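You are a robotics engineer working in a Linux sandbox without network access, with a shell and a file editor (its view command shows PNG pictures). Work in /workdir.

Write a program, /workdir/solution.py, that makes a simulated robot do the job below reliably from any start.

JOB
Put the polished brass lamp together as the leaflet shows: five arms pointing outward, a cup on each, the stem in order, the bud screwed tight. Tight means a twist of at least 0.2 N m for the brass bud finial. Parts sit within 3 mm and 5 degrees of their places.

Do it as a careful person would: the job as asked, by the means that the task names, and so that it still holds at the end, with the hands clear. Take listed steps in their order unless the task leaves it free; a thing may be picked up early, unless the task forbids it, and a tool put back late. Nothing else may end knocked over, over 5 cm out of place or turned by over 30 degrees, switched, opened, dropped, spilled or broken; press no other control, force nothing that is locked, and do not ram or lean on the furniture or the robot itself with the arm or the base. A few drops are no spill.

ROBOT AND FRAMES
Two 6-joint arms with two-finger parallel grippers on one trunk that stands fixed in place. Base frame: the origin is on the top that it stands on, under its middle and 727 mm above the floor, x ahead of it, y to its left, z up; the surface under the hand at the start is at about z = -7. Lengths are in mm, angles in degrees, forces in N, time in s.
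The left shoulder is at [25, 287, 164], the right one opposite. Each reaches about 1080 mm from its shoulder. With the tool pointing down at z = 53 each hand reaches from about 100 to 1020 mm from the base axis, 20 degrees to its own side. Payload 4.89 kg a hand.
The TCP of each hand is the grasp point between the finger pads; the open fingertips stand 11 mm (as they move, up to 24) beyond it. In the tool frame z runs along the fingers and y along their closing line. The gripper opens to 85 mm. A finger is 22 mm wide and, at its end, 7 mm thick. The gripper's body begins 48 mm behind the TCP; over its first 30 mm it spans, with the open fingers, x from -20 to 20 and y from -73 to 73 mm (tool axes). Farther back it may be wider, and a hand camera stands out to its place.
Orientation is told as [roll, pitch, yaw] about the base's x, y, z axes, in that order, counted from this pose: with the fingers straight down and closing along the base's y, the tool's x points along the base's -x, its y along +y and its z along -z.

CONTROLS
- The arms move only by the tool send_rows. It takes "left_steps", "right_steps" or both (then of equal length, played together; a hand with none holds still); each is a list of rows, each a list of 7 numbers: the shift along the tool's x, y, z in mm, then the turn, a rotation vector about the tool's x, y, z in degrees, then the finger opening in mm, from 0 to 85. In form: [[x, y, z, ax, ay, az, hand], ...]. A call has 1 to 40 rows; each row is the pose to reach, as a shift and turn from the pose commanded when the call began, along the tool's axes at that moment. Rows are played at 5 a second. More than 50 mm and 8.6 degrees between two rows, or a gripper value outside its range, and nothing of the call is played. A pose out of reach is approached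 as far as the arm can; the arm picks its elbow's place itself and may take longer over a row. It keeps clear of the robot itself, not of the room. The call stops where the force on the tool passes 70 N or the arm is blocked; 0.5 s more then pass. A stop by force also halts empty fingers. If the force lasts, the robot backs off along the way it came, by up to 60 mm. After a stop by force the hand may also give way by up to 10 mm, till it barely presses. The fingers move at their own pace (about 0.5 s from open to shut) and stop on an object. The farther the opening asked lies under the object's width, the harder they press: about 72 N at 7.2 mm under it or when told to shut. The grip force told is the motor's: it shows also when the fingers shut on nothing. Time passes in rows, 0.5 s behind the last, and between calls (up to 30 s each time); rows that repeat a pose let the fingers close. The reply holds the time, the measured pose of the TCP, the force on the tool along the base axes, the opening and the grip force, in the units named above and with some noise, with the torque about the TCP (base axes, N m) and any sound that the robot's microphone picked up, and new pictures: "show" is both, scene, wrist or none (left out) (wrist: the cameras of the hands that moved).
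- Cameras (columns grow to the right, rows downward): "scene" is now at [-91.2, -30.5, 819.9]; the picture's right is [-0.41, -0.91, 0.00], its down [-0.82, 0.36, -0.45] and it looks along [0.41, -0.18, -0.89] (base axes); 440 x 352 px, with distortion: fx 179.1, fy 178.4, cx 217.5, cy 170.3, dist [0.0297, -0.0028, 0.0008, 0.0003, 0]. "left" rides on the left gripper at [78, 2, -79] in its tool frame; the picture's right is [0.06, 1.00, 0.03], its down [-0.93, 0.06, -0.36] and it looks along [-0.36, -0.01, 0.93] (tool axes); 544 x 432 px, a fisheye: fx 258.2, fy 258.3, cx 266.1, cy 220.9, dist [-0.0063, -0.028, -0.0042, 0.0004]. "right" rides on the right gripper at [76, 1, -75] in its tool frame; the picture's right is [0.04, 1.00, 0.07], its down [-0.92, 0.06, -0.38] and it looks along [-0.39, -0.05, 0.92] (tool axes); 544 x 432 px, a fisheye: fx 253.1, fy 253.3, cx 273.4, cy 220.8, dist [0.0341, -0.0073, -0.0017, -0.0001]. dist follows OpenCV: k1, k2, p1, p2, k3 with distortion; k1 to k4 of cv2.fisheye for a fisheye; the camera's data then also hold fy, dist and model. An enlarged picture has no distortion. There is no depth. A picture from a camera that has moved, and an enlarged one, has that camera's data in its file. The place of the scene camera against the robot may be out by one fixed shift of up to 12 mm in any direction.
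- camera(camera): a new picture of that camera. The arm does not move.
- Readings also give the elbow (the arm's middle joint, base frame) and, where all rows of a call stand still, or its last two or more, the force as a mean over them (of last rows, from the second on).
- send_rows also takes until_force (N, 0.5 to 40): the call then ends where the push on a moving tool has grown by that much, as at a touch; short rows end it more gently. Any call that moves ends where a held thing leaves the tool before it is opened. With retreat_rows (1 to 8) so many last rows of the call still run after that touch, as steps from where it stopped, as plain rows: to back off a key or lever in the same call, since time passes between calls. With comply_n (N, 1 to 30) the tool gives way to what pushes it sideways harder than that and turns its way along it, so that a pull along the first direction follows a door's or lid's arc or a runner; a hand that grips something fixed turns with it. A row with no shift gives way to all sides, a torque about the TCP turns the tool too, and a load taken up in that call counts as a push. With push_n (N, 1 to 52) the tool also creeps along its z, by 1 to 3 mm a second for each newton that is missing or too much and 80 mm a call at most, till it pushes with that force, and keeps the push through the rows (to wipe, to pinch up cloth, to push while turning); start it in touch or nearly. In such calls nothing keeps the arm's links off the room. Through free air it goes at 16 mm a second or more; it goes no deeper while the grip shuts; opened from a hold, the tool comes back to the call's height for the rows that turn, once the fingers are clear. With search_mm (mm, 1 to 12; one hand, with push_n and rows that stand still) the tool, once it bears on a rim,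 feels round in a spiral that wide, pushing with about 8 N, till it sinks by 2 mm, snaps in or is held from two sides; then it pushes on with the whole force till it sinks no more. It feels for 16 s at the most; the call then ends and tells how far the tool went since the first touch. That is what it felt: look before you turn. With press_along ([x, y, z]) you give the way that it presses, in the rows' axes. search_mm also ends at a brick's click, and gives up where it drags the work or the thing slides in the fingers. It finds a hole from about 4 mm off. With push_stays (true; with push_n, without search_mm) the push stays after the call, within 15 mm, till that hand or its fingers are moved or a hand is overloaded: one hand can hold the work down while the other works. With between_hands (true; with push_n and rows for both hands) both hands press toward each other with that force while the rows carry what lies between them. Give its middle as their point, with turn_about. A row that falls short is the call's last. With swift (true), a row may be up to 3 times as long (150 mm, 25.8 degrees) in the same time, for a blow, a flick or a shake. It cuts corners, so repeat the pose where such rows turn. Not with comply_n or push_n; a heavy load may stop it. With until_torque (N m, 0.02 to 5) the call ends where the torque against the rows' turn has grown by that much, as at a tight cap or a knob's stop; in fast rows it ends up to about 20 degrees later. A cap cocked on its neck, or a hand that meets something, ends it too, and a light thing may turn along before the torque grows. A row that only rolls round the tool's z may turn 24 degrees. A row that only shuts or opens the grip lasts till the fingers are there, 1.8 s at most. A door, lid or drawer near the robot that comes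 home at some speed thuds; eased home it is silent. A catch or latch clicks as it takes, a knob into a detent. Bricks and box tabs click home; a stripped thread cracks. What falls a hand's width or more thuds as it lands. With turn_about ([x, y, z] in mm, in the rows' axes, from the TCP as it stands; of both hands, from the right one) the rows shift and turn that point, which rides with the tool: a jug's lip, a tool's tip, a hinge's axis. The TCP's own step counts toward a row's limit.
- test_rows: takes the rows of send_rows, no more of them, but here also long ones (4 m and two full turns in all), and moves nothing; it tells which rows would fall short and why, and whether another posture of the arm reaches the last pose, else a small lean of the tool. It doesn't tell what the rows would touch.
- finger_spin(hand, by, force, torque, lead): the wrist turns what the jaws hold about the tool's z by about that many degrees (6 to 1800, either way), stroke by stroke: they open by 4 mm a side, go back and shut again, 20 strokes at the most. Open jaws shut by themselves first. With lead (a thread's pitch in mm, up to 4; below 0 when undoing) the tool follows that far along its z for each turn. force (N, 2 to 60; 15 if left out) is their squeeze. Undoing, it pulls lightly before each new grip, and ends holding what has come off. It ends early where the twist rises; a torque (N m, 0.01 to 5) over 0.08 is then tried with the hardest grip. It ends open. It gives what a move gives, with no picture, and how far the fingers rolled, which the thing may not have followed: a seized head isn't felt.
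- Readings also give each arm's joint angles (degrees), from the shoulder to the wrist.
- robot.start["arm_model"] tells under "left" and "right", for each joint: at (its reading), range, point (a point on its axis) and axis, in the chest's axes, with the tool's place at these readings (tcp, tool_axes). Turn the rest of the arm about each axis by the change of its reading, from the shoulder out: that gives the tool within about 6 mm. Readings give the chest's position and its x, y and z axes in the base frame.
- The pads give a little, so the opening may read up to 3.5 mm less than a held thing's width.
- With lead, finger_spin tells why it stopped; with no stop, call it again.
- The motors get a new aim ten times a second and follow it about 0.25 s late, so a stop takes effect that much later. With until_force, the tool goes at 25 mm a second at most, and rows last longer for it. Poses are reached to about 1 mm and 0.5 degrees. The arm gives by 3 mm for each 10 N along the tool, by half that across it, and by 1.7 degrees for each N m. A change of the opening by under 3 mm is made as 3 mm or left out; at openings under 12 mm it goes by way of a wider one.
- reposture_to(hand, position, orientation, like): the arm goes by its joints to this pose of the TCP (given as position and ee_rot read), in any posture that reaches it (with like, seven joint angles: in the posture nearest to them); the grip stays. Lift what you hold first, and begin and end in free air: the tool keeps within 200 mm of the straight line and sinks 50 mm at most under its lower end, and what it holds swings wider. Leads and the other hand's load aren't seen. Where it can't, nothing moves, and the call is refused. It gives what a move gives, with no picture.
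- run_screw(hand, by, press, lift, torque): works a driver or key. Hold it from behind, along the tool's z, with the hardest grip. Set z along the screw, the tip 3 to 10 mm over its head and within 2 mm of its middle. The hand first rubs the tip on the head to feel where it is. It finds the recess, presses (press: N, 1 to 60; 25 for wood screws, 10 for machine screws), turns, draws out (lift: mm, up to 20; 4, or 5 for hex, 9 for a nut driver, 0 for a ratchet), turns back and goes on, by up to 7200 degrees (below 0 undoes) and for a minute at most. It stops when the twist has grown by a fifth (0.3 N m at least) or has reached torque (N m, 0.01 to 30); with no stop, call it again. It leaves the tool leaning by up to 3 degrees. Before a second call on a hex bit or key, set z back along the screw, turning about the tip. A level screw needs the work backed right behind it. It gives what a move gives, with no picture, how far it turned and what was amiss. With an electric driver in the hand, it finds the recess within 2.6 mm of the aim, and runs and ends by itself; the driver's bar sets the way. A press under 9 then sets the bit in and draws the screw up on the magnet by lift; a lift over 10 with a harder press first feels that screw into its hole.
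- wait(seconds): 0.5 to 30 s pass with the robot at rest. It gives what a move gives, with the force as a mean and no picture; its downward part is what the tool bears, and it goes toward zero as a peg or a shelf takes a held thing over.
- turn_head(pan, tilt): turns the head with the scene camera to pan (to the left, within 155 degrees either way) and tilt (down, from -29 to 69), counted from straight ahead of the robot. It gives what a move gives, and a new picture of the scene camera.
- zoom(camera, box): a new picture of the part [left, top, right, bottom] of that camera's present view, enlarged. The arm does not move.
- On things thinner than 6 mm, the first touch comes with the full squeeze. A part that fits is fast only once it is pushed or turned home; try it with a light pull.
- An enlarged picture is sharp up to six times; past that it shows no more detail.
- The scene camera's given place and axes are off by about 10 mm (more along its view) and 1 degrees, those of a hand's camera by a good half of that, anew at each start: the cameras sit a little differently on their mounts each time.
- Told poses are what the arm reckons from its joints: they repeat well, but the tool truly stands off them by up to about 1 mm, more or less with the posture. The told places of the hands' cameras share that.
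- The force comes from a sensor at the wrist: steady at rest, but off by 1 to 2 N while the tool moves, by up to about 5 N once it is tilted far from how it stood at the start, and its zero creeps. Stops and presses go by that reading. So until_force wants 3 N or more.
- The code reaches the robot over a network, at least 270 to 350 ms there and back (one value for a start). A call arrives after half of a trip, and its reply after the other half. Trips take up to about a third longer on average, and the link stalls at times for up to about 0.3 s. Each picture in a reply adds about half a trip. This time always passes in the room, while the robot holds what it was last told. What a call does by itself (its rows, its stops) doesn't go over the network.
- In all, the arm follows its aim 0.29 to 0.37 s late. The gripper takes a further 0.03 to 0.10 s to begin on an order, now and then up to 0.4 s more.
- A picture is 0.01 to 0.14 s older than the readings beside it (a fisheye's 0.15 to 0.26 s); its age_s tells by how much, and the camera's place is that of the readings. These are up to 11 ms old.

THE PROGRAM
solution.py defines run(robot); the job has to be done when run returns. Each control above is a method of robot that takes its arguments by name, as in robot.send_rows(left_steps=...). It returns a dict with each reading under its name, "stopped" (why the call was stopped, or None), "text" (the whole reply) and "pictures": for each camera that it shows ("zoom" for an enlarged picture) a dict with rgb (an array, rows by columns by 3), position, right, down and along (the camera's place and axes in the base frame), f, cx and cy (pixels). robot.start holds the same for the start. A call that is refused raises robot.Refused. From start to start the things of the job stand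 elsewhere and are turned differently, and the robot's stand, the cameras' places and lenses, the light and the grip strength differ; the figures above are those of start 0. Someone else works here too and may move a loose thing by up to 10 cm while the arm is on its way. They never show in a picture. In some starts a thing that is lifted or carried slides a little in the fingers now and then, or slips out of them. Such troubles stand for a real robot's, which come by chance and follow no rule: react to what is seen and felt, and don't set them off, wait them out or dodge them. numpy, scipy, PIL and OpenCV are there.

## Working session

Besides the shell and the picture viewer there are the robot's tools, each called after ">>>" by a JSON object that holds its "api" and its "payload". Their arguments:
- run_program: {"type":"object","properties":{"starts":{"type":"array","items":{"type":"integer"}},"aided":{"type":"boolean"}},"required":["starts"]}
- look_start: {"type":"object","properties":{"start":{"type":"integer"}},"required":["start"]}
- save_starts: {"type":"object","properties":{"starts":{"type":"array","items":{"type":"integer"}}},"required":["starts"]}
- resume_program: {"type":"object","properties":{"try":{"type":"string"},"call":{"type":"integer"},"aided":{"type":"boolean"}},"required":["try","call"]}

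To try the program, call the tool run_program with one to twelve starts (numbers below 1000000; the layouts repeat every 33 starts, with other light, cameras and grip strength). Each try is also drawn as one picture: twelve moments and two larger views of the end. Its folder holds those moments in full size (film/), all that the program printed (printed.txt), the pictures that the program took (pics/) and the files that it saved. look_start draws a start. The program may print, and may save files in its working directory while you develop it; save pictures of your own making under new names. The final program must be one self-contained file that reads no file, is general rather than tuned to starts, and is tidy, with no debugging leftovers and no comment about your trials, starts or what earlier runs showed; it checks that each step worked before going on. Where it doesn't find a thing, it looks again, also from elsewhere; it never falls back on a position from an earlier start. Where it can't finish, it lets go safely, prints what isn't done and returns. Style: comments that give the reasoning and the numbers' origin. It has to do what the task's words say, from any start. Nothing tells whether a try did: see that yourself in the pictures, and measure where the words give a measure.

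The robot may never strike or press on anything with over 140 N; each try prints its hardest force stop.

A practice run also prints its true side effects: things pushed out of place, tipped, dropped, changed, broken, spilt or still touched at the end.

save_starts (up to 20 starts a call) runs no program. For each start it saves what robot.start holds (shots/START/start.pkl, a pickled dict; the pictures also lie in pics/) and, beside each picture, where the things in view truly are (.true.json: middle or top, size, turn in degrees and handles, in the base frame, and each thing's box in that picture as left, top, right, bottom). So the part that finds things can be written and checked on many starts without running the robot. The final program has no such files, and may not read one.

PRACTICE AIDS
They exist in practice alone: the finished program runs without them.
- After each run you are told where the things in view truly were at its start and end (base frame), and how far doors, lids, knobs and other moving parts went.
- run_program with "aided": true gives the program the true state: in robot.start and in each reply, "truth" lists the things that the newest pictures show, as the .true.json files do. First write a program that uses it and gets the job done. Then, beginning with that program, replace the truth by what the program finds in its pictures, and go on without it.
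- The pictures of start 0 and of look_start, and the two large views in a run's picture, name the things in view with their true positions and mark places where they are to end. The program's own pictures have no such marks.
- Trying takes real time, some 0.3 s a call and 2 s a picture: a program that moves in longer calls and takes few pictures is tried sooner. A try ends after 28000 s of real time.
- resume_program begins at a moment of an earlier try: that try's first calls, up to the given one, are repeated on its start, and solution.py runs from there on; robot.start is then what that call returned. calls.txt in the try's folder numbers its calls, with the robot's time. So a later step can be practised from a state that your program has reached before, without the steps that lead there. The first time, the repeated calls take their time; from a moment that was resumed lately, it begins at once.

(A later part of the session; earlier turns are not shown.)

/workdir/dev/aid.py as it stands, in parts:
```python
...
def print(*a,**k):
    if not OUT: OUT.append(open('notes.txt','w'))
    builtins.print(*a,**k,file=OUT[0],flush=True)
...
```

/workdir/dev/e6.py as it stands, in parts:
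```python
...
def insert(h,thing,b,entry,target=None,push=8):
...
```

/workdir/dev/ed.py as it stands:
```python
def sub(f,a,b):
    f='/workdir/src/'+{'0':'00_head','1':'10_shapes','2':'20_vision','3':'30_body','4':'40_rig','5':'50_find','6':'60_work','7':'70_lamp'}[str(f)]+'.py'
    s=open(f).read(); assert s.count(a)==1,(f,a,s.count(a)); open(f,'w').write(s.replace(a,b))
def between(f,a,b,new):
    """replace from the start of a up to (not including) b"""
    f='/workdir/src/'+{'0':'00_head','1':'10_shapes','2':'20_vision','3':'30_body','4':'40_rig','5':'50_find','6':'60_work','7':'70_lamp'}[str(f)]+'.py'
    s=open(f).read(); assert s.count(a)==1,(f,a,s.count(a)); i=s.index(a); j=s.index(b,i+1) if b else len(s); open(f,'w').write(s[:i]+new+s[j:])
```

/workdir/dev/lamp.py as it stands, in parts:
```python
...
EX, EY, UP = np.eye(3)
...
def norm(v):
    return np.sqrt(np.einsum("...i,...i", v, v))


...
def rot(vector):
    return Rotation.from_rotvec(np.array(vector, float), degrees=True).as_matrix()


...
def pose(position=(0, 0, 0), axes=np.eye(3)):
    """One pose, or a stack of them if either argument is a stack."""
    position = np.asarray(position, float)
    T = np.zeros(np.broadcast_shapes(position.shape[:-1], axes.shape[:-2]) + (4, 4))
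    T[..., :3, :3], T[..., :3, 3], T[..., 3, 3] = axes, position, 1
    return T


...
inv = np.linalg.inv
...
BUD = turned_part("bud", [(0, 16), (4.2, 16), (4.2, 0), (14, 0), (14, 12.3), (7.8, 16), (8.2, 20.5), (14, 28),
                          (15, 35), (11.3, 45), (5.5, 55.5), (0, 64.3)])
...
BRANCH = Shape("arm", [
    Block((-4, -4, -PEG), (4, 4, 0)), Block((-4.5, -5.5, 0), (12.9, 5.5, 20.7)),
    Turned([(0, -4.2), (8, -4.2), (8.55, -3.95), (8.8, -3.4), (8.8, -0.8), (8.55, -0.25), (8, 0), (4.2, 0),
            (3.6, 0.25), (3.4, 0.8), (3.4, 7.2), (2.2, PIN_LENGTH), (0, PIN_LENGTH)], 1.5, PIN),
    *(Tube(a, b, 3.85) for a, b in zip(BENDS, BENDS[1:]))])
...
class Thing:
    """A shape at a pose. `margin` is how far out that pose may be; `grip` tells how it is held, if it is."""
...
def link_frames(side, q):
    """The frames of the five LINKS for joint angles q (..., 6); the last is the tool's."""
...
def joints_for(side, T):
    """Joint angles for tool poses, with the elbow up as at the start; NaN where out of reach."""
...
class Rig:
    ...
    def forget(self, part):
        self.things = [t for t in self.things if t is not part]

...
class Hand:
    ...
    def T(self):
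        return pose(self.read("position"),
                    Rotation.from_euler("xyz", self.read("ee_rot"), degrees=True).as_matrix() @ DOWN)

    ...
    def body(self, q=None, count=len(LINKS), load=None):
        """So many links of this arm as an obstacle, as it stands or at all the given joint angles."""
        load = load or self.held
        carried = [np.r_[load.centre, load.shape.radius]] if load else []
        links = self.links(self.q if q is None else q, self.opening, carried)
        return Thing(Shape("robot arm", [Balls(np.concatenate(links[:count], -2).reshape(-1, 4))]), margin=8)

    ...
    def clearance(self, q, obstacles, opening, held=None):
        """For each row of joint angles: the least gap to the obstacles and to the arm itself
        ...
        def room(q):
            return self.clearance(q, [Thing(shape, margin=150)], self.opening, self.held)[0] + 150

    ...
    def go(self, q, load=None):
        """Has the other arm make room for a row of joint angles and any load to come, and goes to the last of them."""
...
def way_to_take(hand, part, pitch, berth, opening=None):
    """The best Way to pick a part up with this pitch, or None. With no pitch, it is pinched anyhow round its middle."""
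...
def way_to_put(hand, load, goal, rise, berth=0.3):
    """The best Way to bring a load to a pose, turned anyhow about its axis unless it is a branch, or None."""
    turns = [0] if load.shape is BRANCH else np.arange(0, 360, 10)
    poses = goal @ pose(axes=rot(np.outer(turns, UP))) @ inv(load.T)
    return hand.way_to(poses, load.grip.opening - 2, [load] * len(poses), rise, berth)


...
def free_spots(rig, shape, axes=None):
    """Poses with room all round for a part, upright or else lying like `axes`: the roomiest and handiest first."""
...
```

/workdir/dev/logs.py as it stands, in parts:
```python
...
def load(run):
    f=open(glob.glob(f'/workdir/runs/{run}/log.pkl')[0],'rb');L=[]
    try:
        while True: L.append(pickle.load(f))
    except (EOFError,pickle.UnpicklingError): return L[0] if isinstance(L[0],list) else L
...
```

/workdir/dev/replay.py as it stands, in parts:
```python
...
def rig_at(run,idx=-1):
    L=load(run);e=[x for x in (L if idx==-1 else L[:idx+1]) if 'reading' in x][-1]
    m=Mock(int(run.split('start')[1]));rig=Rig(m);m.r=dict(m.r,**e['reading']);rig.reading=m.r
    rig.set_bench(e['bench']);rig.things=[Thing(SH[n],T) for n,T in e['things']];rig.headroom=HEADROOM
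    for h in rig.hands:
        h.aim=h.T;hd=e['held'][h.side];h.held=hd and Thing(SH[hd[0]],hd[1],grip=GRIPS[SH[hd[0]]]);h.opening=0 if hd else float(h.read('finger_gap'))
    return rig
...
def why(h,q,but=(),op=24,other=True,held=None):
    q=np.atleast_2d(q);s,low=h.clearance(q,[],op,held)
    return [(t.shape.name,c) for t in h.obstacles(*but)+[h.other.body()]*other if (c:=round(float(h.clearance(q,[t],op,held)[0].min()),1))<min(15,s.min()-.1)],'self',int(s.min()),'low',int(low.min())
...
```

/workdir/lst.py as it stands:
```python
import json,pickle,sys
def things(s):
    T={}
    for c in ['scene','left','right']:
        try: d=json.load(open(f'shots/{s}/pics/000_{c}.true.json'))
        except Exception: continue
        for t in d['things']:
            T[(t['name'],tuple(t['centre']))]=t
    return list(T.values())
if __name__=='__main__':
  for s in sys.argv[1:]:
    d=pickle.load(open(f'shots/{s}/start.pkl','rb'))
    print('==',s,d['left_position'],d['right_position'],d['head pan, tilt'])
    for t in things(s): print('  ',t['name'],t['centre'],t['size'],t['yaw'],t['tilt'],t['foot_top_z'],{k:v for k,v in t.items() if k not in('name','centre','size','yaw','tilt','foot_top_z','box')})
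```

View /workdir/pics/m0.png

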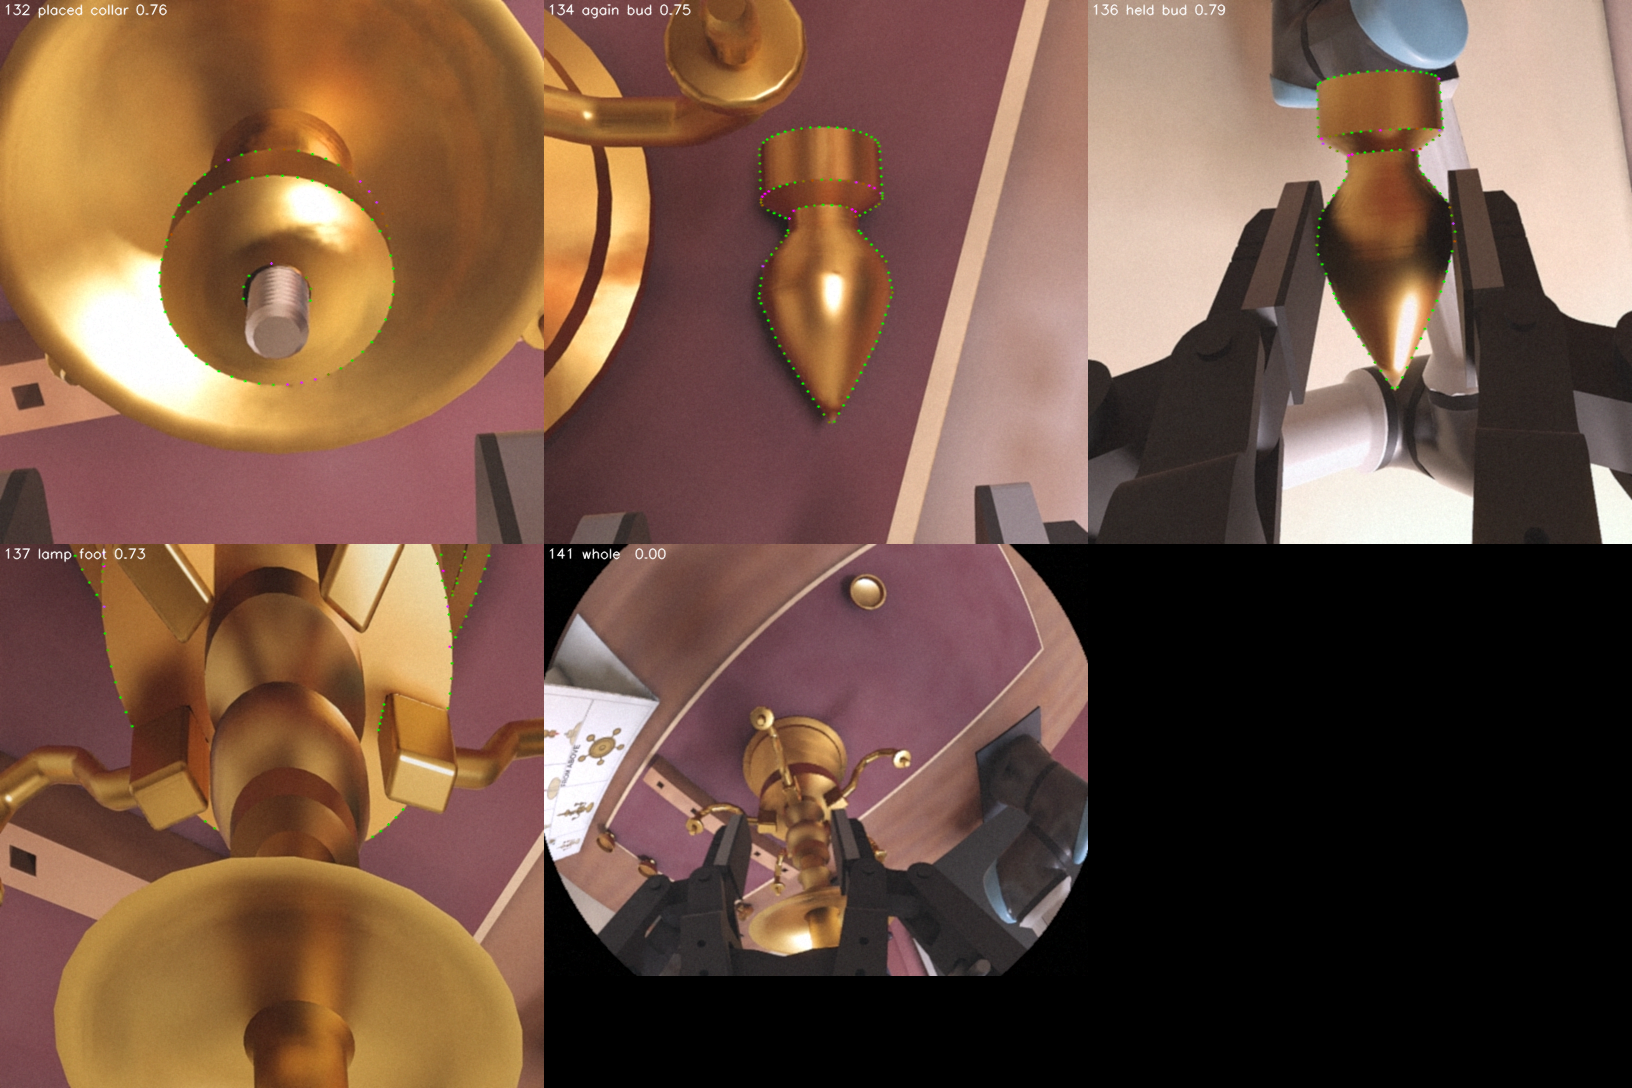

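View /workdir/runs/042_start3316/film.png

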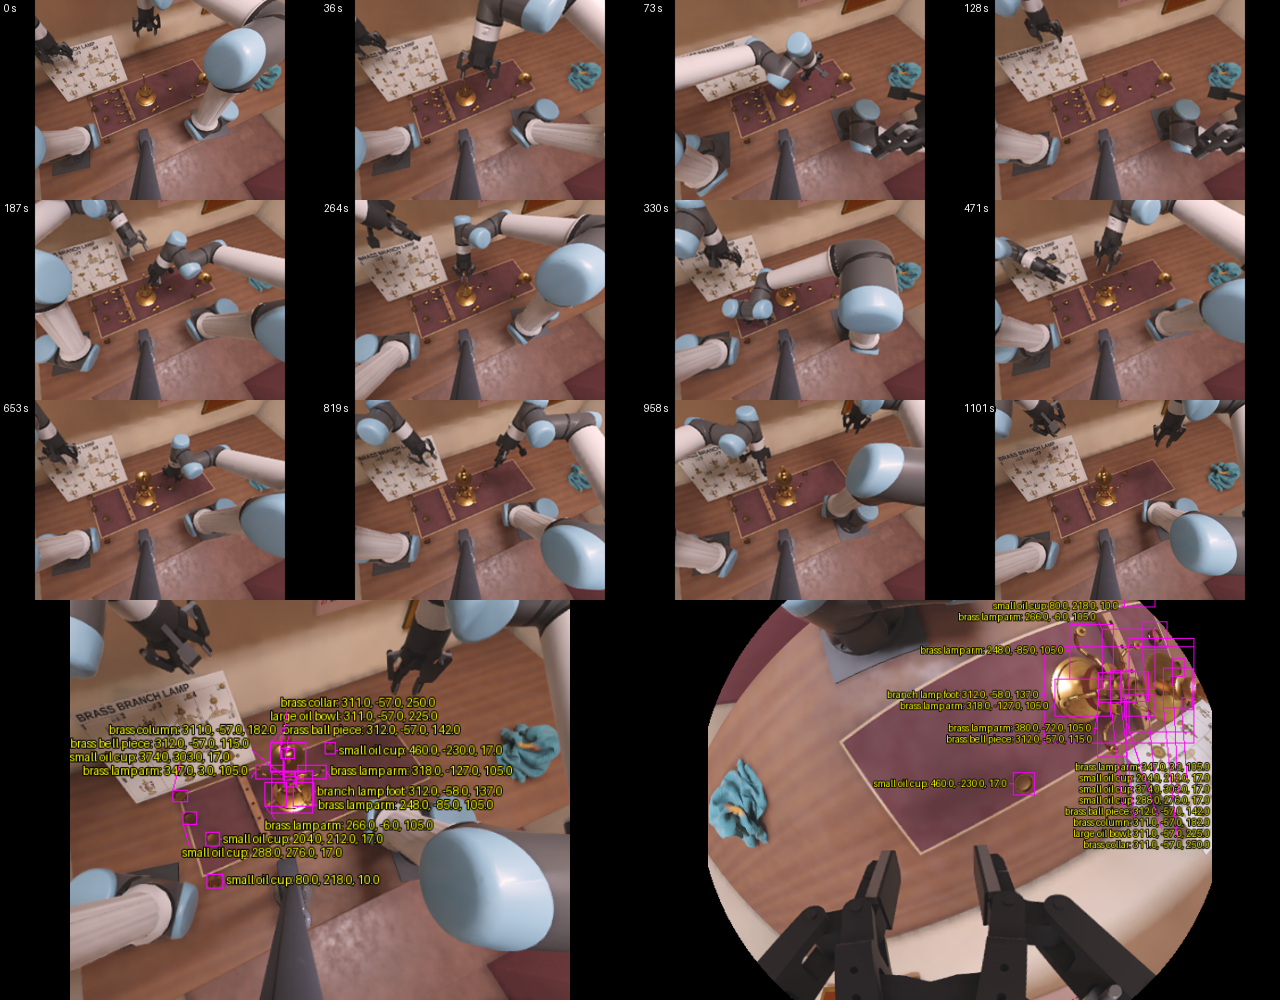

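```bash
cd /workdir && cp pics/final_040.py solution.py && sed -n 138,420p src/40_rig.py
```

```text
class Hand:
    def __init__(self, rig, side):
        self.rig, self.side, self.other = rig, side, None
        self.aim, self.opening = self.T, 85.0   # as last commanded
        self.held = None                        # a Thing in the tool's frame
        self.way_out = None                     # while the tool is down among things: the pose that it came from
        self.lens = rig.reading["pictures"][side]
        self.camera, self.mount = inv(self.T) @ View(self.lens).told, np.eye(4)
        self.shoulder = Thing(Shape("shoulder", [Tube((0, 0, -15), (0, 0, 200), 93)]),
                              pose(apply(MIRROR[side], SHOULDER)))

    def read(self, name):
        return np.array(self.rig.reading[f"{self.side}_{name}"], float)

    @property
    def T(self):
        return pose(self.read("position"),
                    Rotation.from_euler("xyz", self.read("ee_rot"), degrees=True).as_matrix() @ DOWN)

    @property
    def q(self):
        return np.delete(self.read("joint angles"), 2)   # the third reading is no real joint

    # --- Clearance

    def links(self, q, opening, load):
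        """The balls round each link for joint angles. The last link has the fingers, and any balls in `load`."""
        tool = np.vstack([LINKS[-1], finger_balls(opening), *load])
        return [carried(f, rows) for f, rows in zip(link_frames(self.side, q), LINKS[:-1] + [tool])]

    def body(self, q=None, count=len(LINKS), load=None):
        """So many links of this arm as an obstacle, as it stands or at all the given joint angles."""
        load = load or self.held
        carried = [np.r_[load.centre, load.shape.radius]] if load else []
        links = self.links(self.q if q is None else q, self.opening, carried)
        return Thing(Shape("robot arm", [Balls(np.concatenate(links[:count], -2).reshape(-1, 4))]), margin=8)

    def obstacles(self, *but):
        return [t for t in self.rig.room + self.rig.things if t not in but] + [TRUNK, PEDESTALS[self.other.side]]

    def clearance(self, q, obstacles, opening, held=None):
        """For each row of joint angles: the least gap to the obstacles and to the arm itself
        (gaps over 60 mm count as 60), and the height of the lowest point over the mat."""
        if held:
            opening = max(opening, held.grip.width)
        links = self.links(q, opening, [np.insert(held.skin, 3, held.margin, 1)] if held else [])
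        body, outer = np.concatenate(links, 1), np.concatenate(links[2:], 1)
        least = np.full(len(q), 60.0)
        for thing, rows in [(t, body) for t in obstacles] + [(PEDESTALS[self.side], outer)]:
            near = norm(rows[..., :3] - thing.centre) - rows[..., 3] < thing.shape.radius + thing.margin + 60
            if near.any():
                gaps = np.full(near.shape, 60.0)
                gaps[near] = thing.distance(rows[near][:, :3]) - rows[near][:, 3]
                least = np.minimum(least, gaps.min(1))
        for i, (inner, hand) in enumerate(zip(np.concatenate(links[:3], 1), links[-1][:, 4:])):
            # The robot stops its hand about 6 mm from its own arm. That gap is well known, so it counts threefold.
            least[i] = min(least[i], 3 * (cdist(inner[:, :3], hand[:, :3]) - inner[:, 3:] - hand[:, 3] - 6).min())
        return least, (outer[..., 2] - outer[..., 3]).min(1) - self.rig.bench[2, 3]

    def leeway(self, q, obstacles, opening, held=None):
        """Clearance for ways between places, which also keep the headroom."""
        least, lowest = self.clearance(q, obstacles, opening, held)
        return np.minimum(least, lowest - self.rig.headroom)

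    def is_posture(self, q):
        """For each row of joint angles: whether it is how the arm would reach that tool pose."""
        return norm(joints_for(self.side, link_frames(self.side, q)[-1]) - q) < 1

    def can_swing(self, q):
        """For each row of joint angles: whether the shoulder, which stands far out, can turn that far."""
        pans = np.arange(JOINT_LOW[0], JOINT_HIGH[0], 3)
        rows = self.links(np.outer(pans, np.eye(6)[0]), 85, [])[0]
        gaps = np.min([(t.distance(rows[..., :3]) - rows[..., 3]).min(1) for t in self.obstacles()], 0)
        barred = pans[gaps < min(BERTH, np.interp(self.q[0], pans, gaps) - 3)]
        return ~np.any((q[:, :1] - barred) * (self.q[0] - barred) < 0, 1)

    def way_to(self, poses, opening, loads, rise, berth, part=None):
        """The cheapest Way to one of the tool poses that keeps `berth` mm from all but the ground, or None.

        `loads` are the part in the frame of each pose. The way leads straight up, by `rise` at least;
        if it is to pick up a `part` that stands in no hole, it may lead back along the fingers instead.
        """
        q = joints_for(self.side, poses)
        crowding = np.maximum(450 - self.other.shoulder.distance(poses[:, :3, 3] - 200 * poses[:, :3, 2]), 0)
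        # Level jaws are best, on a hand that comes from above.
        askew = 200 * np.abs(poses[:, 2, 1]) + 3 * np.maximum(angle(poses[:, :3, 2], -UP) - 45, 0)
        costs = askew + strain(q) + 0.03 * norm((q - self.q) * LEVERS) + 0.3 * crowding + self.rig.whims(len(q))
        costs[~self.can_swing(q)] = np.inf
        order = np.argsort(costs)[:np.isfinite(costs).sum()]
        if not len(order):
            return None
        ground = self.rig.room[:2 if part and part.pegged else 1]   # the table, and the rack
        others = self.obstacles(part, *ground) + [self.other.shoulder]
        gaps = [self.clearance(q[order], ground, gap)[0] for gap in (opening, min(opening - 11, 40))]
        order = order[np.min(gaps, 0) > 0.3]   # the fingers reach farther as they shut
        lengths, best = np.r_[0:30:7.5, 30:rise + 200:15], None
        for i, slant in itertools.product(order, range(2 if part and not part.pegged else 1)):
            if best and costs[i] + 30 * slant >= best.cost or self.clearance(q[[i]], others, opening)[0] < berth:
                continue
            out = -poses[i, :3, 2] if slant else UP
            line = joints_for(self.side, pose(np.outer(lengths, out)) @ poses[i])
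            line = line[:np.argmax(np.r_[np.isnan(line[:, 0]), True])]
            room = self.leeway(line, self.obstacles() + [self.other.shoulder], opening, loads[i])
            free = np.flatnonzero((room > BERTH) & (lengths[:len(line)] >= rise))
            if not len(free):
                continue
            line = line[:free[0] + 1]
            least = self.clearance(line, others, opening)[0].min()
            if part:   # it may start in touch with a neighbour, but must not be lifted into anything
                gaps = self.clearance(line, others, opening, loads[i])[0]
                least = min(least, 3 * (gaps.min() - min(gaps[0], 0)) + 6,
                            3 * self.clearance(line, [part], opening)[0].min() + 3)   # the fingers may graze it
            cost = costs[i] + 30 * slant + 1.5 * max(12 - least, 0) ** 2
            if least > berth and (not best or cost < best.cost):
                best = Way(cost, poses[i], lengths[free[0]] * out, line, loads[i], opening)
        return best

    # --- Moving

    def send(self, poses, **options):
        """Plays tool poses as rows. Gives why it was stopped, or None."""
        for first in range(0, len(poses), 40):
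            steps = inv(self.aim) @ np.array(poses[first:first + 40])
            rows = np.c_[steps[:, :3, 3], rotvec(steps[:, :3, :3]), np.full(len(steps), self.opening)]
            reply = self.rig.call("send_rows", **{f"{self.side}_steps": rows.round(3).tolist()}, **options)
            # What the links touch, the wrist cannot feel; only the reply's text tells of it.
            stopped = reply["stopped"] or ("leant on something" if "leant on" in reply["text"] else None)
            self.aim = self.T if stopped else self.aim @ steps[-1]
            if self.held and (self.read("finger_gap") < 3 or "left the tool" in (stopped or "")):
                lost, self.held, self.rig.lost_at = self.held, None, self.T[:3, 3]
                self.opening = lost.grip.opening
                raise Trouble(f"the {lost.shape.name} slipped out of the fingers")
            if stopped:
                return stopped
        return None

    def follow(self, poses):
        """Plays poses that are expected to touch nothing, and checks the arrival."""
        way = np.array([self.aim, *poses])
        stopped = self.send([*poses, poses[-1]])   # the arm lags by about a row
        if stopped:
            if self.way_out is None:
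                self.way_out = way[max(norm((way - self.T)[:, :3, 3]).argmin() - 1, 0)]
            raise Trouble(f"the {self.side} arm {stopped}")
        # Rows count from the commanded pose, which is not told. The tool sticks up to 0.5 mm off
        # it, so a reading corrects the reckoning only in part, unless the two are far apart.
        off = inv(self.aim) @ self.T
        off = np.r_[off[:3, 3], rotvec(off[:3, :3])]
        self.aim = self.T if norm(off) > 1.5 else nudge(self.aim, 0.25 * off)
        if norm(off) > 15:
            raise Trouble(f"the {self.side} arm fell short")

    def straight(self, goal, step, start=None):
        """Poses on the straight way to a goal, at most `step` mm apart."""
        start = self.aim if start is None else start
        way = inv(start) @ goal
        shift, turn = way[:3, 3], rotvec(way[:3, :3])
        share = np.linspace(0, 1, 2 + int(max(norm(shift) / step, norm(turn) / ROW_TURN)))[1:, None]
        return list(start @ pose(share * shift, rot(share * turn)))

    def move(self, goal, step=30):
        self.follow(self.straight(goal, step))

    def feel(self, poses, force):
        """Plays poses on a straight line until the tool meets so many newtons. Gives the mm left to go."""
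        goal, along = poses[-1], unit(poses[-1][:3, 3] - self.aim[:3, 3])
        stopped = self.send(poses, until_force=force)
        short = (goal - self.T)[:3, 3] @ along
        if "as much as was asked" in (stopped or ""):   # the commanded pose then stays on the line
            self.aim = pose(-short * along) @ goal
        elif not stopped and short > 2 + GIVE * force:
            self.aim = self.T
            raise Trouble(f"the {self.side} arm fell short")
        return short

    def withdraw(self):
        """Feels its way back into free air, unless it is there."""
        goal, self.way_out = self.way_out, None
        if goal is not None and norm(way := (goal - self.aim)[:3, 3]) > 5:
            if norm(way[:2]) < 8:   # straight up, off any guide
                way[:2] = 0
            if self.feel(self.straight(pose(way) @ self.aim, 5), 15) > 8:
                raise Trouble(f"the {self.side} hand caught on something")

    def grip(self, opening):
        self.opening = float(opening)
        self.send([self.aim])
        return float(self.read("finger_gap"))

    def route(self, goal):
        """Corners of a free way in joint space: trees grown from both ends, then cut short."""
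        start, obstacles, random = self.q, self.obstacles() + [self.other.body()], self.rig.random
        ends = np.array([start, goal])
        cramped = self.leeway(ends, obstacles, self.opening, self.held)

        def free_part(a, b):
            q = np.linspace(a, b, 2 + int(norm((b - a) * LEVERS) / BERTH))[1:]
            # Close to an end that is cramped itself, it is enough to gain room.
            needed = np.minimum((cramped - 3 + 0.1 * cdist(q * LEVERS, ends * LEVERS)).min(1), BERTH)
            free = self.leeway(q, obstacles, self.opening, self.held) >= needed
            free &= self.is_posture(q) | (norm((q - start) * LEVERS) < 60)
            return q[:np.argmin(np.r_[free, False])], free.all()

        def grow(tree, target):
            branch = min(tree, key=lambda b: norm((b[-1] - target) * LEVERS))
            q, reached = free_part(branch[-1], target)
            if reached or len(q) > 4:
                tree.append(branch + [target if reached else q[-3]])
            return reached

        trees = [[start]], [[goal]]
        for attempt in range(400):
            one, two = trees[attempt % 2], trees[1 - attempt % 2]
            if attempt:
                spread = min(60 + 6 * attempt, 500)   # try small detours first, upward ones above all
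                detour = (random.normal(size=6) - (0, 0.7, 0.7, 0.8, 0, 0)) * spread / LEVERS
                grow(one, np.clip(start + random.random() * (goal - start) + detour, JOINT_LOW, JOINT_HIGH))
            if grow(two, one[-1][-1]):
                break
        else:
            raise NoWay(f"no free way for the {self.side} arm")
        corners = trees[0][-1] + trees[1][-1][-2::-1]
        for _ in range(2 * (len(corners) > 2)):   # once from either end
            rest = [q for a, b in zip(corners, corners[1:]) for q in np.linspace(a, b, 4)[1:]]
            corners = corners[:1]
            while rest:
                far = next((i for i in range(len(rest) - 1, 0, -1) if free_part(corners[-1], rest[i])[1]), 0)
                corners, rest = corners + [rest[far]], rest[far + 1:]
            corners.reverse()
        return corners

    def travel(self, goal):
        """Goes to joint angles by a free way."""
        if norm((goal - self.q) * LEVERS) < 3:
            return
        corners, self.way_out = self.route(goal), None
        for a, b in zip(corners, corners[1:]):   # a call for each leg, as the arm would cut the corners
            fine = link_frames(self.side, np.linspace(a, b, 1000))[-1]
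            steps = inv(fine[:-1]) @ fine[1:]
            rows = np.cumsum(np.maximum(norm(steps[:, :3, 3]) / ROW_SHIFT, norm(rotvec(steps[:, :3, :3])) / ROW_TURN))
            marks = np.linspace(0, rows[-1], 2 + int(rows[-1]))[1:-1]
            self.follow([*fine[np.searchsorted(rows, marks)], fine[-1]])

    def park(self, shape, gap):
        """Moves this arm well away from a shape, unless it is `gap` mm clear of it already."""
        def room(q):
            return self.clearance(q, [Thing(shape, margin=150)], self.opening, self.held)[0] + 150

        if room(self.q[None])[0] > gap:
            return
        # Either the tool points down from a more or less folded arm, or the arm just shifts aside.
        folds = itertools.product(range(-150, 151, 15), range(-60, 16, 15), (45, 65, 90, 110, 125, 140))
        parks = np.vstack([[(pan, lift, elbow, lift + elbow, 90, 0) for pan, lift, elbow in folds],
                           self.q + self.rig.random.normal(size=(150, 6)) * (20, 20, 20, 15, 10, 20)])
        obstacles = self.obstacles() + [self.other.body()]
        parks = parks[self.is_posture(parks) & self.can_swing(parks)]
        parks = parks[np.minimum(self.leeway(parks, obstacles, self.opening, self.held), room(parks) + 3) > BERTH]
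        costs = 0.15 * norm((parks - self.q) * LEVERS) + strain(parks) - room(parks) + self.rig.whims(len(parks))
        for q in parks[np.argsort(costs)[:24:8]]:
            with contextlib.suppress(NoWay):
                return self.travel(q)
        raise NoWay(f"the {self.side} arm cannot make room")

    def go(self, q, load=None):
        """Has the other arm make room for a row of joint angles and any load to come, and goes to the last of them."""
        work = [q[0], q[len(q) // 2], q[-1]]
        try:
            self.other.park(self.body(np.array([*np.linspace(self.q, q[-1], 6)[1:-1], *work]), load=load).shape, 45)
        except NoWay:   # then this arm gets out of its way first, and goes round it
            with contextlib.suppress(NoWay):
                self.park(self.other.body().shape, 100)
            self.other.park(self.body(np.array(work), load=load).shape, 45)
        self.travel(q[-1])

    # --- Looking

    def gripper(self, with_camera=True):
        """The hand as it hides things."""
        gap = float(self.read("finger_gap"))
        pads = [Block((-11.5, y, fingertip(gap) - 38), (11.5, y + 8, fingertip(gap) + 0.5))
                for y in (gap / 2, -gap / 2 - 8)]
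        rows = np.vstack([finger_balls(gap), LINKS[-1][(LINKS[-1][:, 0] == 0) | with_camera]])
        return Thing(Shape("gripper", pads + [Balls(rows)]), self.T)
```

```bash
cd /workdir && grep -B9 -A6 "heard: thud" runs/042_start3308/notes.txt | cut -c1-165; echo; grep -B7 -A4 "cannot be put" runs/042_start3319/notes.txt | cut -c1-165
```

```text
144 936s pin best=arm [376.3 -60.9 102.1 t2.1 h-47.0] moved=[-1.42 -1.24 0.07] share=0.765 n=83
145 943s peck height=-0.618 entry=8.9 offset=[0.00 0.00 0.00] F=[-0.30 -0.50 6.20] at=[0.32 -0.18]
146 949s placed best=cup [427.7 -115.8 119.2 t2.1 h-47.0] moved=[0.20 0.02 0.21] share=0.837 n=184
147 949s pick side=right part=cup T=[198.9 -0.2 39.2 t180.0 h-59.7] out=[0.00 0.00 90.00] cost=83.8 pitch=0
148 955s again best=cup [198.5 -0.6 3.2 t0.0 h0.0] moved=[-0.40 -0.37 0.01] share=0.873 in_view=1
149 964s gripped gap=39.3 F=[0.80 -0.20 -0.50] off=[-0.05 -0.10 0.23]
150 976s held best=cup [306.3 -130.7 163.9 t1.7 h-58.8] moved=[0.05 0.03 -0.14] turn=[-0.03 0.45 -0.00] share=0.699 gap=[39.30]
151 976s pin best=arm [341.9 -64.6 102.1 t2.1 h-119.6] moved=[-1.45 0.08 0.04] share=0.727 n=80
152 984s peck height=-0.733 entry=8.9 offset=[0.00 0.00 0.00] F=[-1.80 -2.70 8.30] at=[0.35 -0.51]
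    heard: thud
153 989s placed best=cup [304.7 -130.1 118.9 t2.1 h-119.6] moved=[-0.06 -0.16 -0.09] share=0.14 n=183
154 993s placed best=cup [305.2 -129.6 121.3 t3.0 h-119.6] moved=[0.50 0.33 2.36] share=0.124 n=197
155 993s placed best=cup [304.8 -129.6 121.3 t2.7 h-119.6] moved=[0.11 0.33 2.39] share=0.116 n=197
156 996s whole spot=[304.00 -129.40 11.23]
157 996s glint score=0.159 busy=0.159 yellow=0.795
158 996s recognise place=[279.11 -188.20 17.23] best=cup [281.5 -191.6 29.3 t179.8 h152.1] share=0.721 proof=33 rival=17.3 in_view=1 propped=False

90 419s pick side=left part=arm T=[432.0 114.1 70.0 t154.2 h99.0] out=[0.00 0.00 75.00] cost=175 pitch=-24
91 423s again best=arm [433.4 104.8 41.6 t3.8 h98.2] moved=[0.28 0.69 -0.00] share=0.748 in_view=0.987
92 426s again best=arm [433.3 104.7 41.8 t4.1 h98.1] moved=[-0.02 -0.08 -0.00] share=0.733 in_view=0.988
93 426s speed v=[-0.01 -0.02 -0.00]
94 434s gripped gap=12 F=[-0.60 0.80 0.60] off=[0.03 -0.04 0.40]
95 449s side best=arm [348.8 -62.1 140.5 t30.2 h71.3] moved=[4.77 12.75 -13.63] turn=[0.03 -30.15 -0.38] share=0.691 n=189
96 449s held best=arm [348.9 -63.4 141.5 t30.2 h71.4] moved=[14.45 0.59 25.19] turn=[-0.20 -30.12 -0.42] share=0.537 gap=[12.00]
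Trouble: the arm cannot be put there as it is held.
Trouble: the arm cannot be put there as it is held.
97 472s side best=arm [210.8 71.8 115.6 t1.0 h98.4] moved=[-0.20 0.13 -0.99] turn=[-0.14 -0.91 -0.02] share=0.759 n=193
98 472s held best=arm [210.8 71.5 116.5 t1.0 h98.2] moved=[-0.39 0.04 0.58] turn=[0.04 -0.88 0.25] share=0.622 gap=[12.00]
99 479s peck height=15.3 entry=17 offset=[0.00 0.00 0.00] F=[0.80 -0.30 -1.10] at=[0.98 0.12]
100 486s peck height=0.24 entry=17 offset=[0.56 -0.21 0.00] F=[-1.70 1.60 9.90] at=[0.22 -0.37]
```

```bash
cd /workdir && python3 - <<'E'
import sys;sys.path.insert(0,'dev')
from ed import *
sub(4,'''        carried = [np.r_[load.centre, load.shape.radius]] if load else []
        links = self.links(self.q if q is None else q, self.opening, carried)
''','''        round_load = [np.r_[load.centre, load.shape.radius]] if load else []
        links = self.links(self.q if q is None else q, self.opening, round_load)
''')
E
cat src/*.py > dev/lamp.py; awk '$2>183 && $2<212' runs/042_start3316/calls.txt | tr '\n' ';'; echo; cat > dev/t44.py <<'E'
import sys;sys.path.insert(0,'dev')
from replay import *
import lamp
np.set_printoptions(precision=1,suppress=True,linewidth=170)
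L=load('042_start3316')
rig=rig_at('042_start3316',132);l,r=rig.hands
bud=[t for t in rig.things if t.shape is BUD][0]
take=way_to_take(r,bud,-55,3);print(take.T[:3,3])
rig.forget(bud)
S=free_spots(rig,BUD)
for s in S: print('before',s[:3,3],[bool(way_to_put(r,take.load,s,45,b)) for b in(3,.3,-1.5)])
D=pose(-L[135]['off'])
ld=Thing(BUD,D@take.load.T,grip=take.load.grip)
for s in S:
    poses=s@pose(axes=rot(np.outer(np.arange(0,360,10),UP)))@inv(take.load.T);q=joints_for('right',poses);q=q[~np.isnan(q[:,0])]
    print('after',[bool(way_to_put(r,ld,s,45,b)) for b in(.3,-1.5)],'ground',len(q) and r.clearance(q,rig.room[:1],39)[0].max())
rig=rig_at('042_start3316',50);l,r=rig.hands
print('q',l.q,r.q,l.T[:3,3],r.T[:3,3],why(l,l.q,op=l.opening))
rig2=rig_at('042_start3316',53);print('later',rig2.hands[0].q,rig2.hands[0].T[:3,3])
part=min((t for t in rig.things if t.shape is BRANCH),key=lambda t:norm(t.T[:2,3]-(234,60)))
take=way_to_take(r,part,-24,3)
_r=Hand.route
def route(h,g):
    c=_r(h,g);print(h.side,np.array(c))
    for a,b in zip(c,c[1:]):
        for q in np.linspace(a,b,7): print('   ',link_frames(h.side,q[None])[-1][0,:3,3],why(h,q,op=h.opening),h.clearance(q[None],[h.other.body()],85)[0]) if h.side=='left' else 0
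    return c
Hand.route=route
r.go(take.q,take.load)
E
python3 dev/t44.py
```

```text
70 186.8 s send_rows;71 187.1 s zoom;72 191.8 s send_rows;73 195.4 s send_rows;74 198.3 s send_rows;75 200.1 s send_rows;76 204.5 s send_rows;77 209.0 s send_rows;78 209.3 s zoom;79 211.0 s send_rows;
[201.1 -85.9  33.6]
before [541.8 -97.6  -5.1] [True, True, True]
before [ 583.  -190.9   -5.1] [True, True, True]
before [ 585.1 -292.9   -5.1] [True, True, True]
before [ 337.8 -286.2    3.9] [True, True, True]
before [ 587.2 -394.8   -5.1] [True, True, True]
before [ 496.2 -353.6    3.9] [True, True, True]
before [ 398.5 -375.2    3.9] [True, True, True]
before [ 498.3 -455.5    3.9] [True, True, True]
after [True, True] ground 0.903867169489601
after [True, True] ground 0.9038671694896294
after [True, True] ground 0.9038671694896081
after [True, True] ground 0.9038671694897964
after [True, True] ground 0.9038671694896863
after [True, True] ground 9.903867169489558
after [True, True] ground 1.0654622491203085
after [True, True] ground 9.90386716948965
q [  24.3   22.    78.6   73.3   52.9 -144.9] [ 17.4 -17.2 135.  123.   66.  -77.1] [442.  -59.2 268.6] [315.8 -96.2 176.3] ([], 'self', 60, 'low', 241)
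later [ 39.4 -15.5  76.   43.   89.7 -18.2] [167.8 156.8 505.6]
left [[  24.3   22.    78.6   73.3   52.9 -144.9]
 [  54.2    1.6   71.8   39.8  137.2   80.4]
 [  49.4   -5.1   61.    35.9  113.    54.2]
 [  30.   -15.    65.    50.    90.     0. ]]
    [441.4 -59.4 268.7] ([], 'self', 60, 'low', 241) [51.9]
    [390.9 -27.8 282. ] ([], 'self', 60, 'low', 247) [39.2]
    [354.2  11.7 306.5] ([], 'self', 60, 'low', 267) [60.]
    [331.3  53.  342.3] ([], 'self', 60, 'low', 314) [60.]
    [320.2  90.4 388.9] ([], 'self', 60, 'low', 354) [60.]
    [317.2 119.6 445.1] ([('walls', 13.1)], 'self', 60, 'low', 397) [60.]
    [317.6 137.7 508.9] ([], 'self', 17, 'low', 461) [17.3]
    [317.6 137.7 508.9] ([], 'self', 17, 'low', 461) [17.3]
    [304.  144.7 517.5] ([], 'self', 27, 'low', 469) [27.7]
    [289.8 150.6 526.1] ([('walls', 14.1)], 'self', 39, 'low', 479) [39.9]
    [275.  155.3 535. ] ([('walls', 14.7)], 'self', 53, 'low', 489) [53.9]
    [259.8 158.9 544.1] ([], 'self', 60, 'low', 500) [60.]
    [244.1 161.5 553.6] ([], 'self', 60, 'low', 500) [60.]
    [228.1 163.2 563.5] ([], 'self', 60, 'low', 499) [60.]
    [228.1 163.2 563.5] ([], 'self', 60, 'low', 499) [60.]
    [229.  165.2 563.7] ([], 'self', 60, 'low', 498) [60.]
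    [230.6 165.7 565.1] ([], 'self', 60, 'low', 496) [60.]
    [232.9 165.  567.8] ([], 'self', 60, 'low', 494) [60.]
    [236.  163.5 571.9] ([], 'self', 60, 'low', 492) [60.]
    [239.8 161.3 577.5] ([], 'self', 60, 'low', 489) [60.]
    [244.4 158.8 584.6] ([], 'self', 60, 'low', 486) [60.]
right [[ 17.4 -17.2 135.  123.   66.  -77.1]
 [ 28.6 -13.6 125.2  94.1  79.2 -17.8]
 [ 51.7   2.1 103.8  69.3 105.7  54.8]
 [ 63.3  21.   93.9  93.2 106.4 144. ]]
```

```bash
cd /workdir && sed -n 1,59p src/40_rig.py; grep -n -B1 -A3 "^TRUNK" src/30_body.py; cat > /tmp/look.py <<'E'
import cv2, numpy as np
def run(robot):
    T=[robot.turn_head(pan=p,tilt=t)["pictures"]["scene"]["rgb"] for p,t in ((60,10),(0,10),(-60,10))]
    cv2.imwrite("room.png",np.hstack(T)[...,::-1])
E
cp /tmp/look.py solution.py
```

```text
# ----------------------------------------------------------------------------
# The workplace, and moving in it. The robot keeps clear only of itself, so
# every way is checked here against the furniture and all that has been seen.
# ----------------------------------------------------------------------------

# The furniture is told in the bench frame, which is found from the mat: its origin lies
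# in the mat's top, x runs across the mat to the back wall. Measured on rectified pictures.
MAT = Block((-150, -640, -9), (150, 180, 0))
TABLE = Block((-400, -1400, -80), (400, 545, -9))
RACK, HOLE_PITCH = Block((-135, -53, 0), (135, -27, 35)), 56


def furniture(bench):
    def slope(name, foot, lean, low, high, margin):
        return Thing(Shape(name, [Block(low, high)]), bench @ pose(foot, rot(lean * EY)), margin)

    walls = [Block((400, -2000, -800), (900, 1000, 2000)), Block((-1200, -2000, -800), (-750, 1000, 2000)),
             Block((-1200, 545, -800), (900, 1000, 2000)), Block((-1200, -2000, -800), (900, -1400, 2000)),
             Block((100, -2000, 755), (400, 1000, 2000)),          # shelf
             Block((-300, -1190, -9), (-80, -860, 35))]            # a crumpled shirt
    return [Thing(Shape("table", [TABLE, MAT]), bench), Thing(Shape("rack", [RACK]), bench),
            slope("leaflet", (175, 0, -9), 19.4, (0, -100, 0), (200, 325, 320), 10),
            Thing(Shape("walls", walls), bench, 20),
            slope("brackets", (400, 0, 590), -56.6, (0, -1400, 0), (200, 545, 300), 5)]


HEADROOM = 66    # mm over the mat: ways between places pass above any loose part, seen or not
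BERTH = 12       # mm kept from everything on those ways
LEVERS = np.array([10, 10, 10, 6, 5, 2.5])   # mm that the hand moves for a degree of each joint, about
ROW_SHIFT, ROW_TURN = 46, 8                  # just under what one row may move
GIVE = 0.3                                   # mm that the arm yields to a newton along the tool


def strain(q):
    """A cost for joint angles within 30 degrees of their limits."""
    return 3 * np.maximum(30 - np.minimum(q - JOINT_LOW, JOINT_HIGH - q), 0).sum(-1)


def around(point, distances, elevations, headings=range(0, 360, 30)):
    """Places to look at a point from."""
    return np.array([point + d * rot(h * UP) @ rot(-e * EY) @ EX
                     for d in distances for e in elevations for h in headings])


# A straight way between a tool pose T and free air: `out` is the shift, q the joint angles along it.
Way = collections.namedtuple("Way", "cost T out q load opening")


class Trouble(Exception):
    """A step did not work out."""


class NoWay(Trouble):
    """An arm cannot get there."""


class Rig:
    """The robot with what it knows of its surroundings."""
97-# What stands fixed in the base frame: the arms' pedestals and the scene camera's mast.
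98:TRUNK = Thing(Shape("trunk", [Tube((0, 0, 0), (0, 0, 45), 50), Block((-115, -35, 70), (78, 35, 110)),
99-                              Tube((0, 0, 100), (-105, 0, 550), 28), Tube((-105, 0, 550), (-160, 0, 800), 36),
100-                              Tube((-170, 0, 840), (-110, 0, 830), 85)]), margin=4)
101-PEDESTAL = Shape("pedestal", [Tube((0, 0, 40), (0, 0, 50), 96)])
```

>>> {"api": "resume_program", "payload": {"try": "042_start3316", "call": 74}}

```text
start 3316: the program ran to its end; ended at 205 s after 3 calls; force stops 0; side effects: none; picture: runs/043_start3316/film.png
truly, at the start (base frame, mm): branch lamp foot middle [312.0, -58.0, 137.0], turned -66.0 degrees; brass lamp arm middle [171.0, 86.0, 41.0], turned 102.0 degrees; brass lamp arm middle [226.0, 98.0, 41.0], turned 102.0 degrees; brass lamp arm middle [280.0, 110.0, 41.0], turned 102.0 degrees; brass lamp arm middle [335.0, 122.0, 41.0], turned 102.0 degrees; brass lamp arm middle [390.0, 134.0, 41.0], turned 102.0 degrees; small oil cup middle [80.0, 218.0, 10.0], turned 171.0 degrees; small oil cup middle [204.0, 211.0, 17.0], turned 118.0 degrees; small oil cup middle [374.0, 303.0, 17.0], turned -131.0 degrees; small oil cup middle [287.0, 276.0, 17.0], turned -149.0 degrees; small oil cup middle [460.0, -230.0, 17.0], turned -9.0 degrees; brass bell piece middle [251.0, -380.0, 17.0], turned -152.0 degrees; brass ball piece middle [322.0, 204.0, 18.0], turned 34.0 degrees; brass column middle [329.0, -436.0, 30.0], turned 117.0 degrees; large oil bowl middle [364.0, -502.0, 21.0], turned -167.0 degrees; brass collar middle [343.0, -235.0, 12.0], turned 135.0 degrees
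truly, at the end (base frame, mm): branch lamp foot middle [312.0, -58.0, 137.0], turned -66.0 degrees; brass lamp arm middle [171.0, 86.0, 41.0], turned 102.0 degrees; brass lamp arm middle [226.0, 98.0, 41.0], turned 102.0 degrees; brass lamp arm middle [319.0, -127.0, 105.0], turned -84.0 degrees; brass lamp arm middle [335.0, 122.0, 41.0], turned 102.0 degrees; brass lamp arm middle [390.0, 134.0, 41.0], turned 102.0 degrees; small oil cup middle [80.0, 218.0, 10.0], turned 171.0 degrees; small oil cup middle [204.0, 211.0, 17.0], turned 118.0 degrees; small oil cup middle [374.0, 303.0, 17.0], turned -131.0 degrees; small oil cup middle [287.0, 276.0, 17.0], turned -149.0 degrees; small oil cup middle [460.0, -230.0, 17.0], turned -9.0 degrees; brass bell piece middle [251.0, -380.0, 17.0], turned -152.0 degrees; brass ball piece middle [322.0, 204.0, 18.0], turned 34.0 degrees; brass column middle [329.0, -436.0, 30.0], turned 117.0 degrees; large oil bowl middle [364.0, -502.0, 21.0], turned -167.0 degrees; brass collar middle [343.0, -235.0, 12.0], turned 135.0 degrees
```

```bash
cd /workdir && cp pics/final_040.py solution.py && ls runs | tail -5 && ls runs/043_start3316 && wc -l src/* && cat final.sh build.sh
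```

```text
mock_start48
mock_start6
mock_start7
mock_start8
mock_start9
calls.txt
film
film.png
pics
printed.txt
room.png
solution.py
   101 src/00_head.py
   235 src/10_shapes.py
   222 src/20_vision.py
   102 src/30_body.py
   458 src/40_rig.py
   375 src/50_find.py
   439 src/60_work.py
   315 src/70_lamp.py
  2247 total
cd /workdir; cat src/*.py > dev/lamp.py; grep -vE '^\s*note\(' dev/lamp.py > solution.py; python3 dev/lint.py
cd /workdir; cat src/*.py > dev/lamp.py; cat dev/lamp.py $@ > solution.py
```

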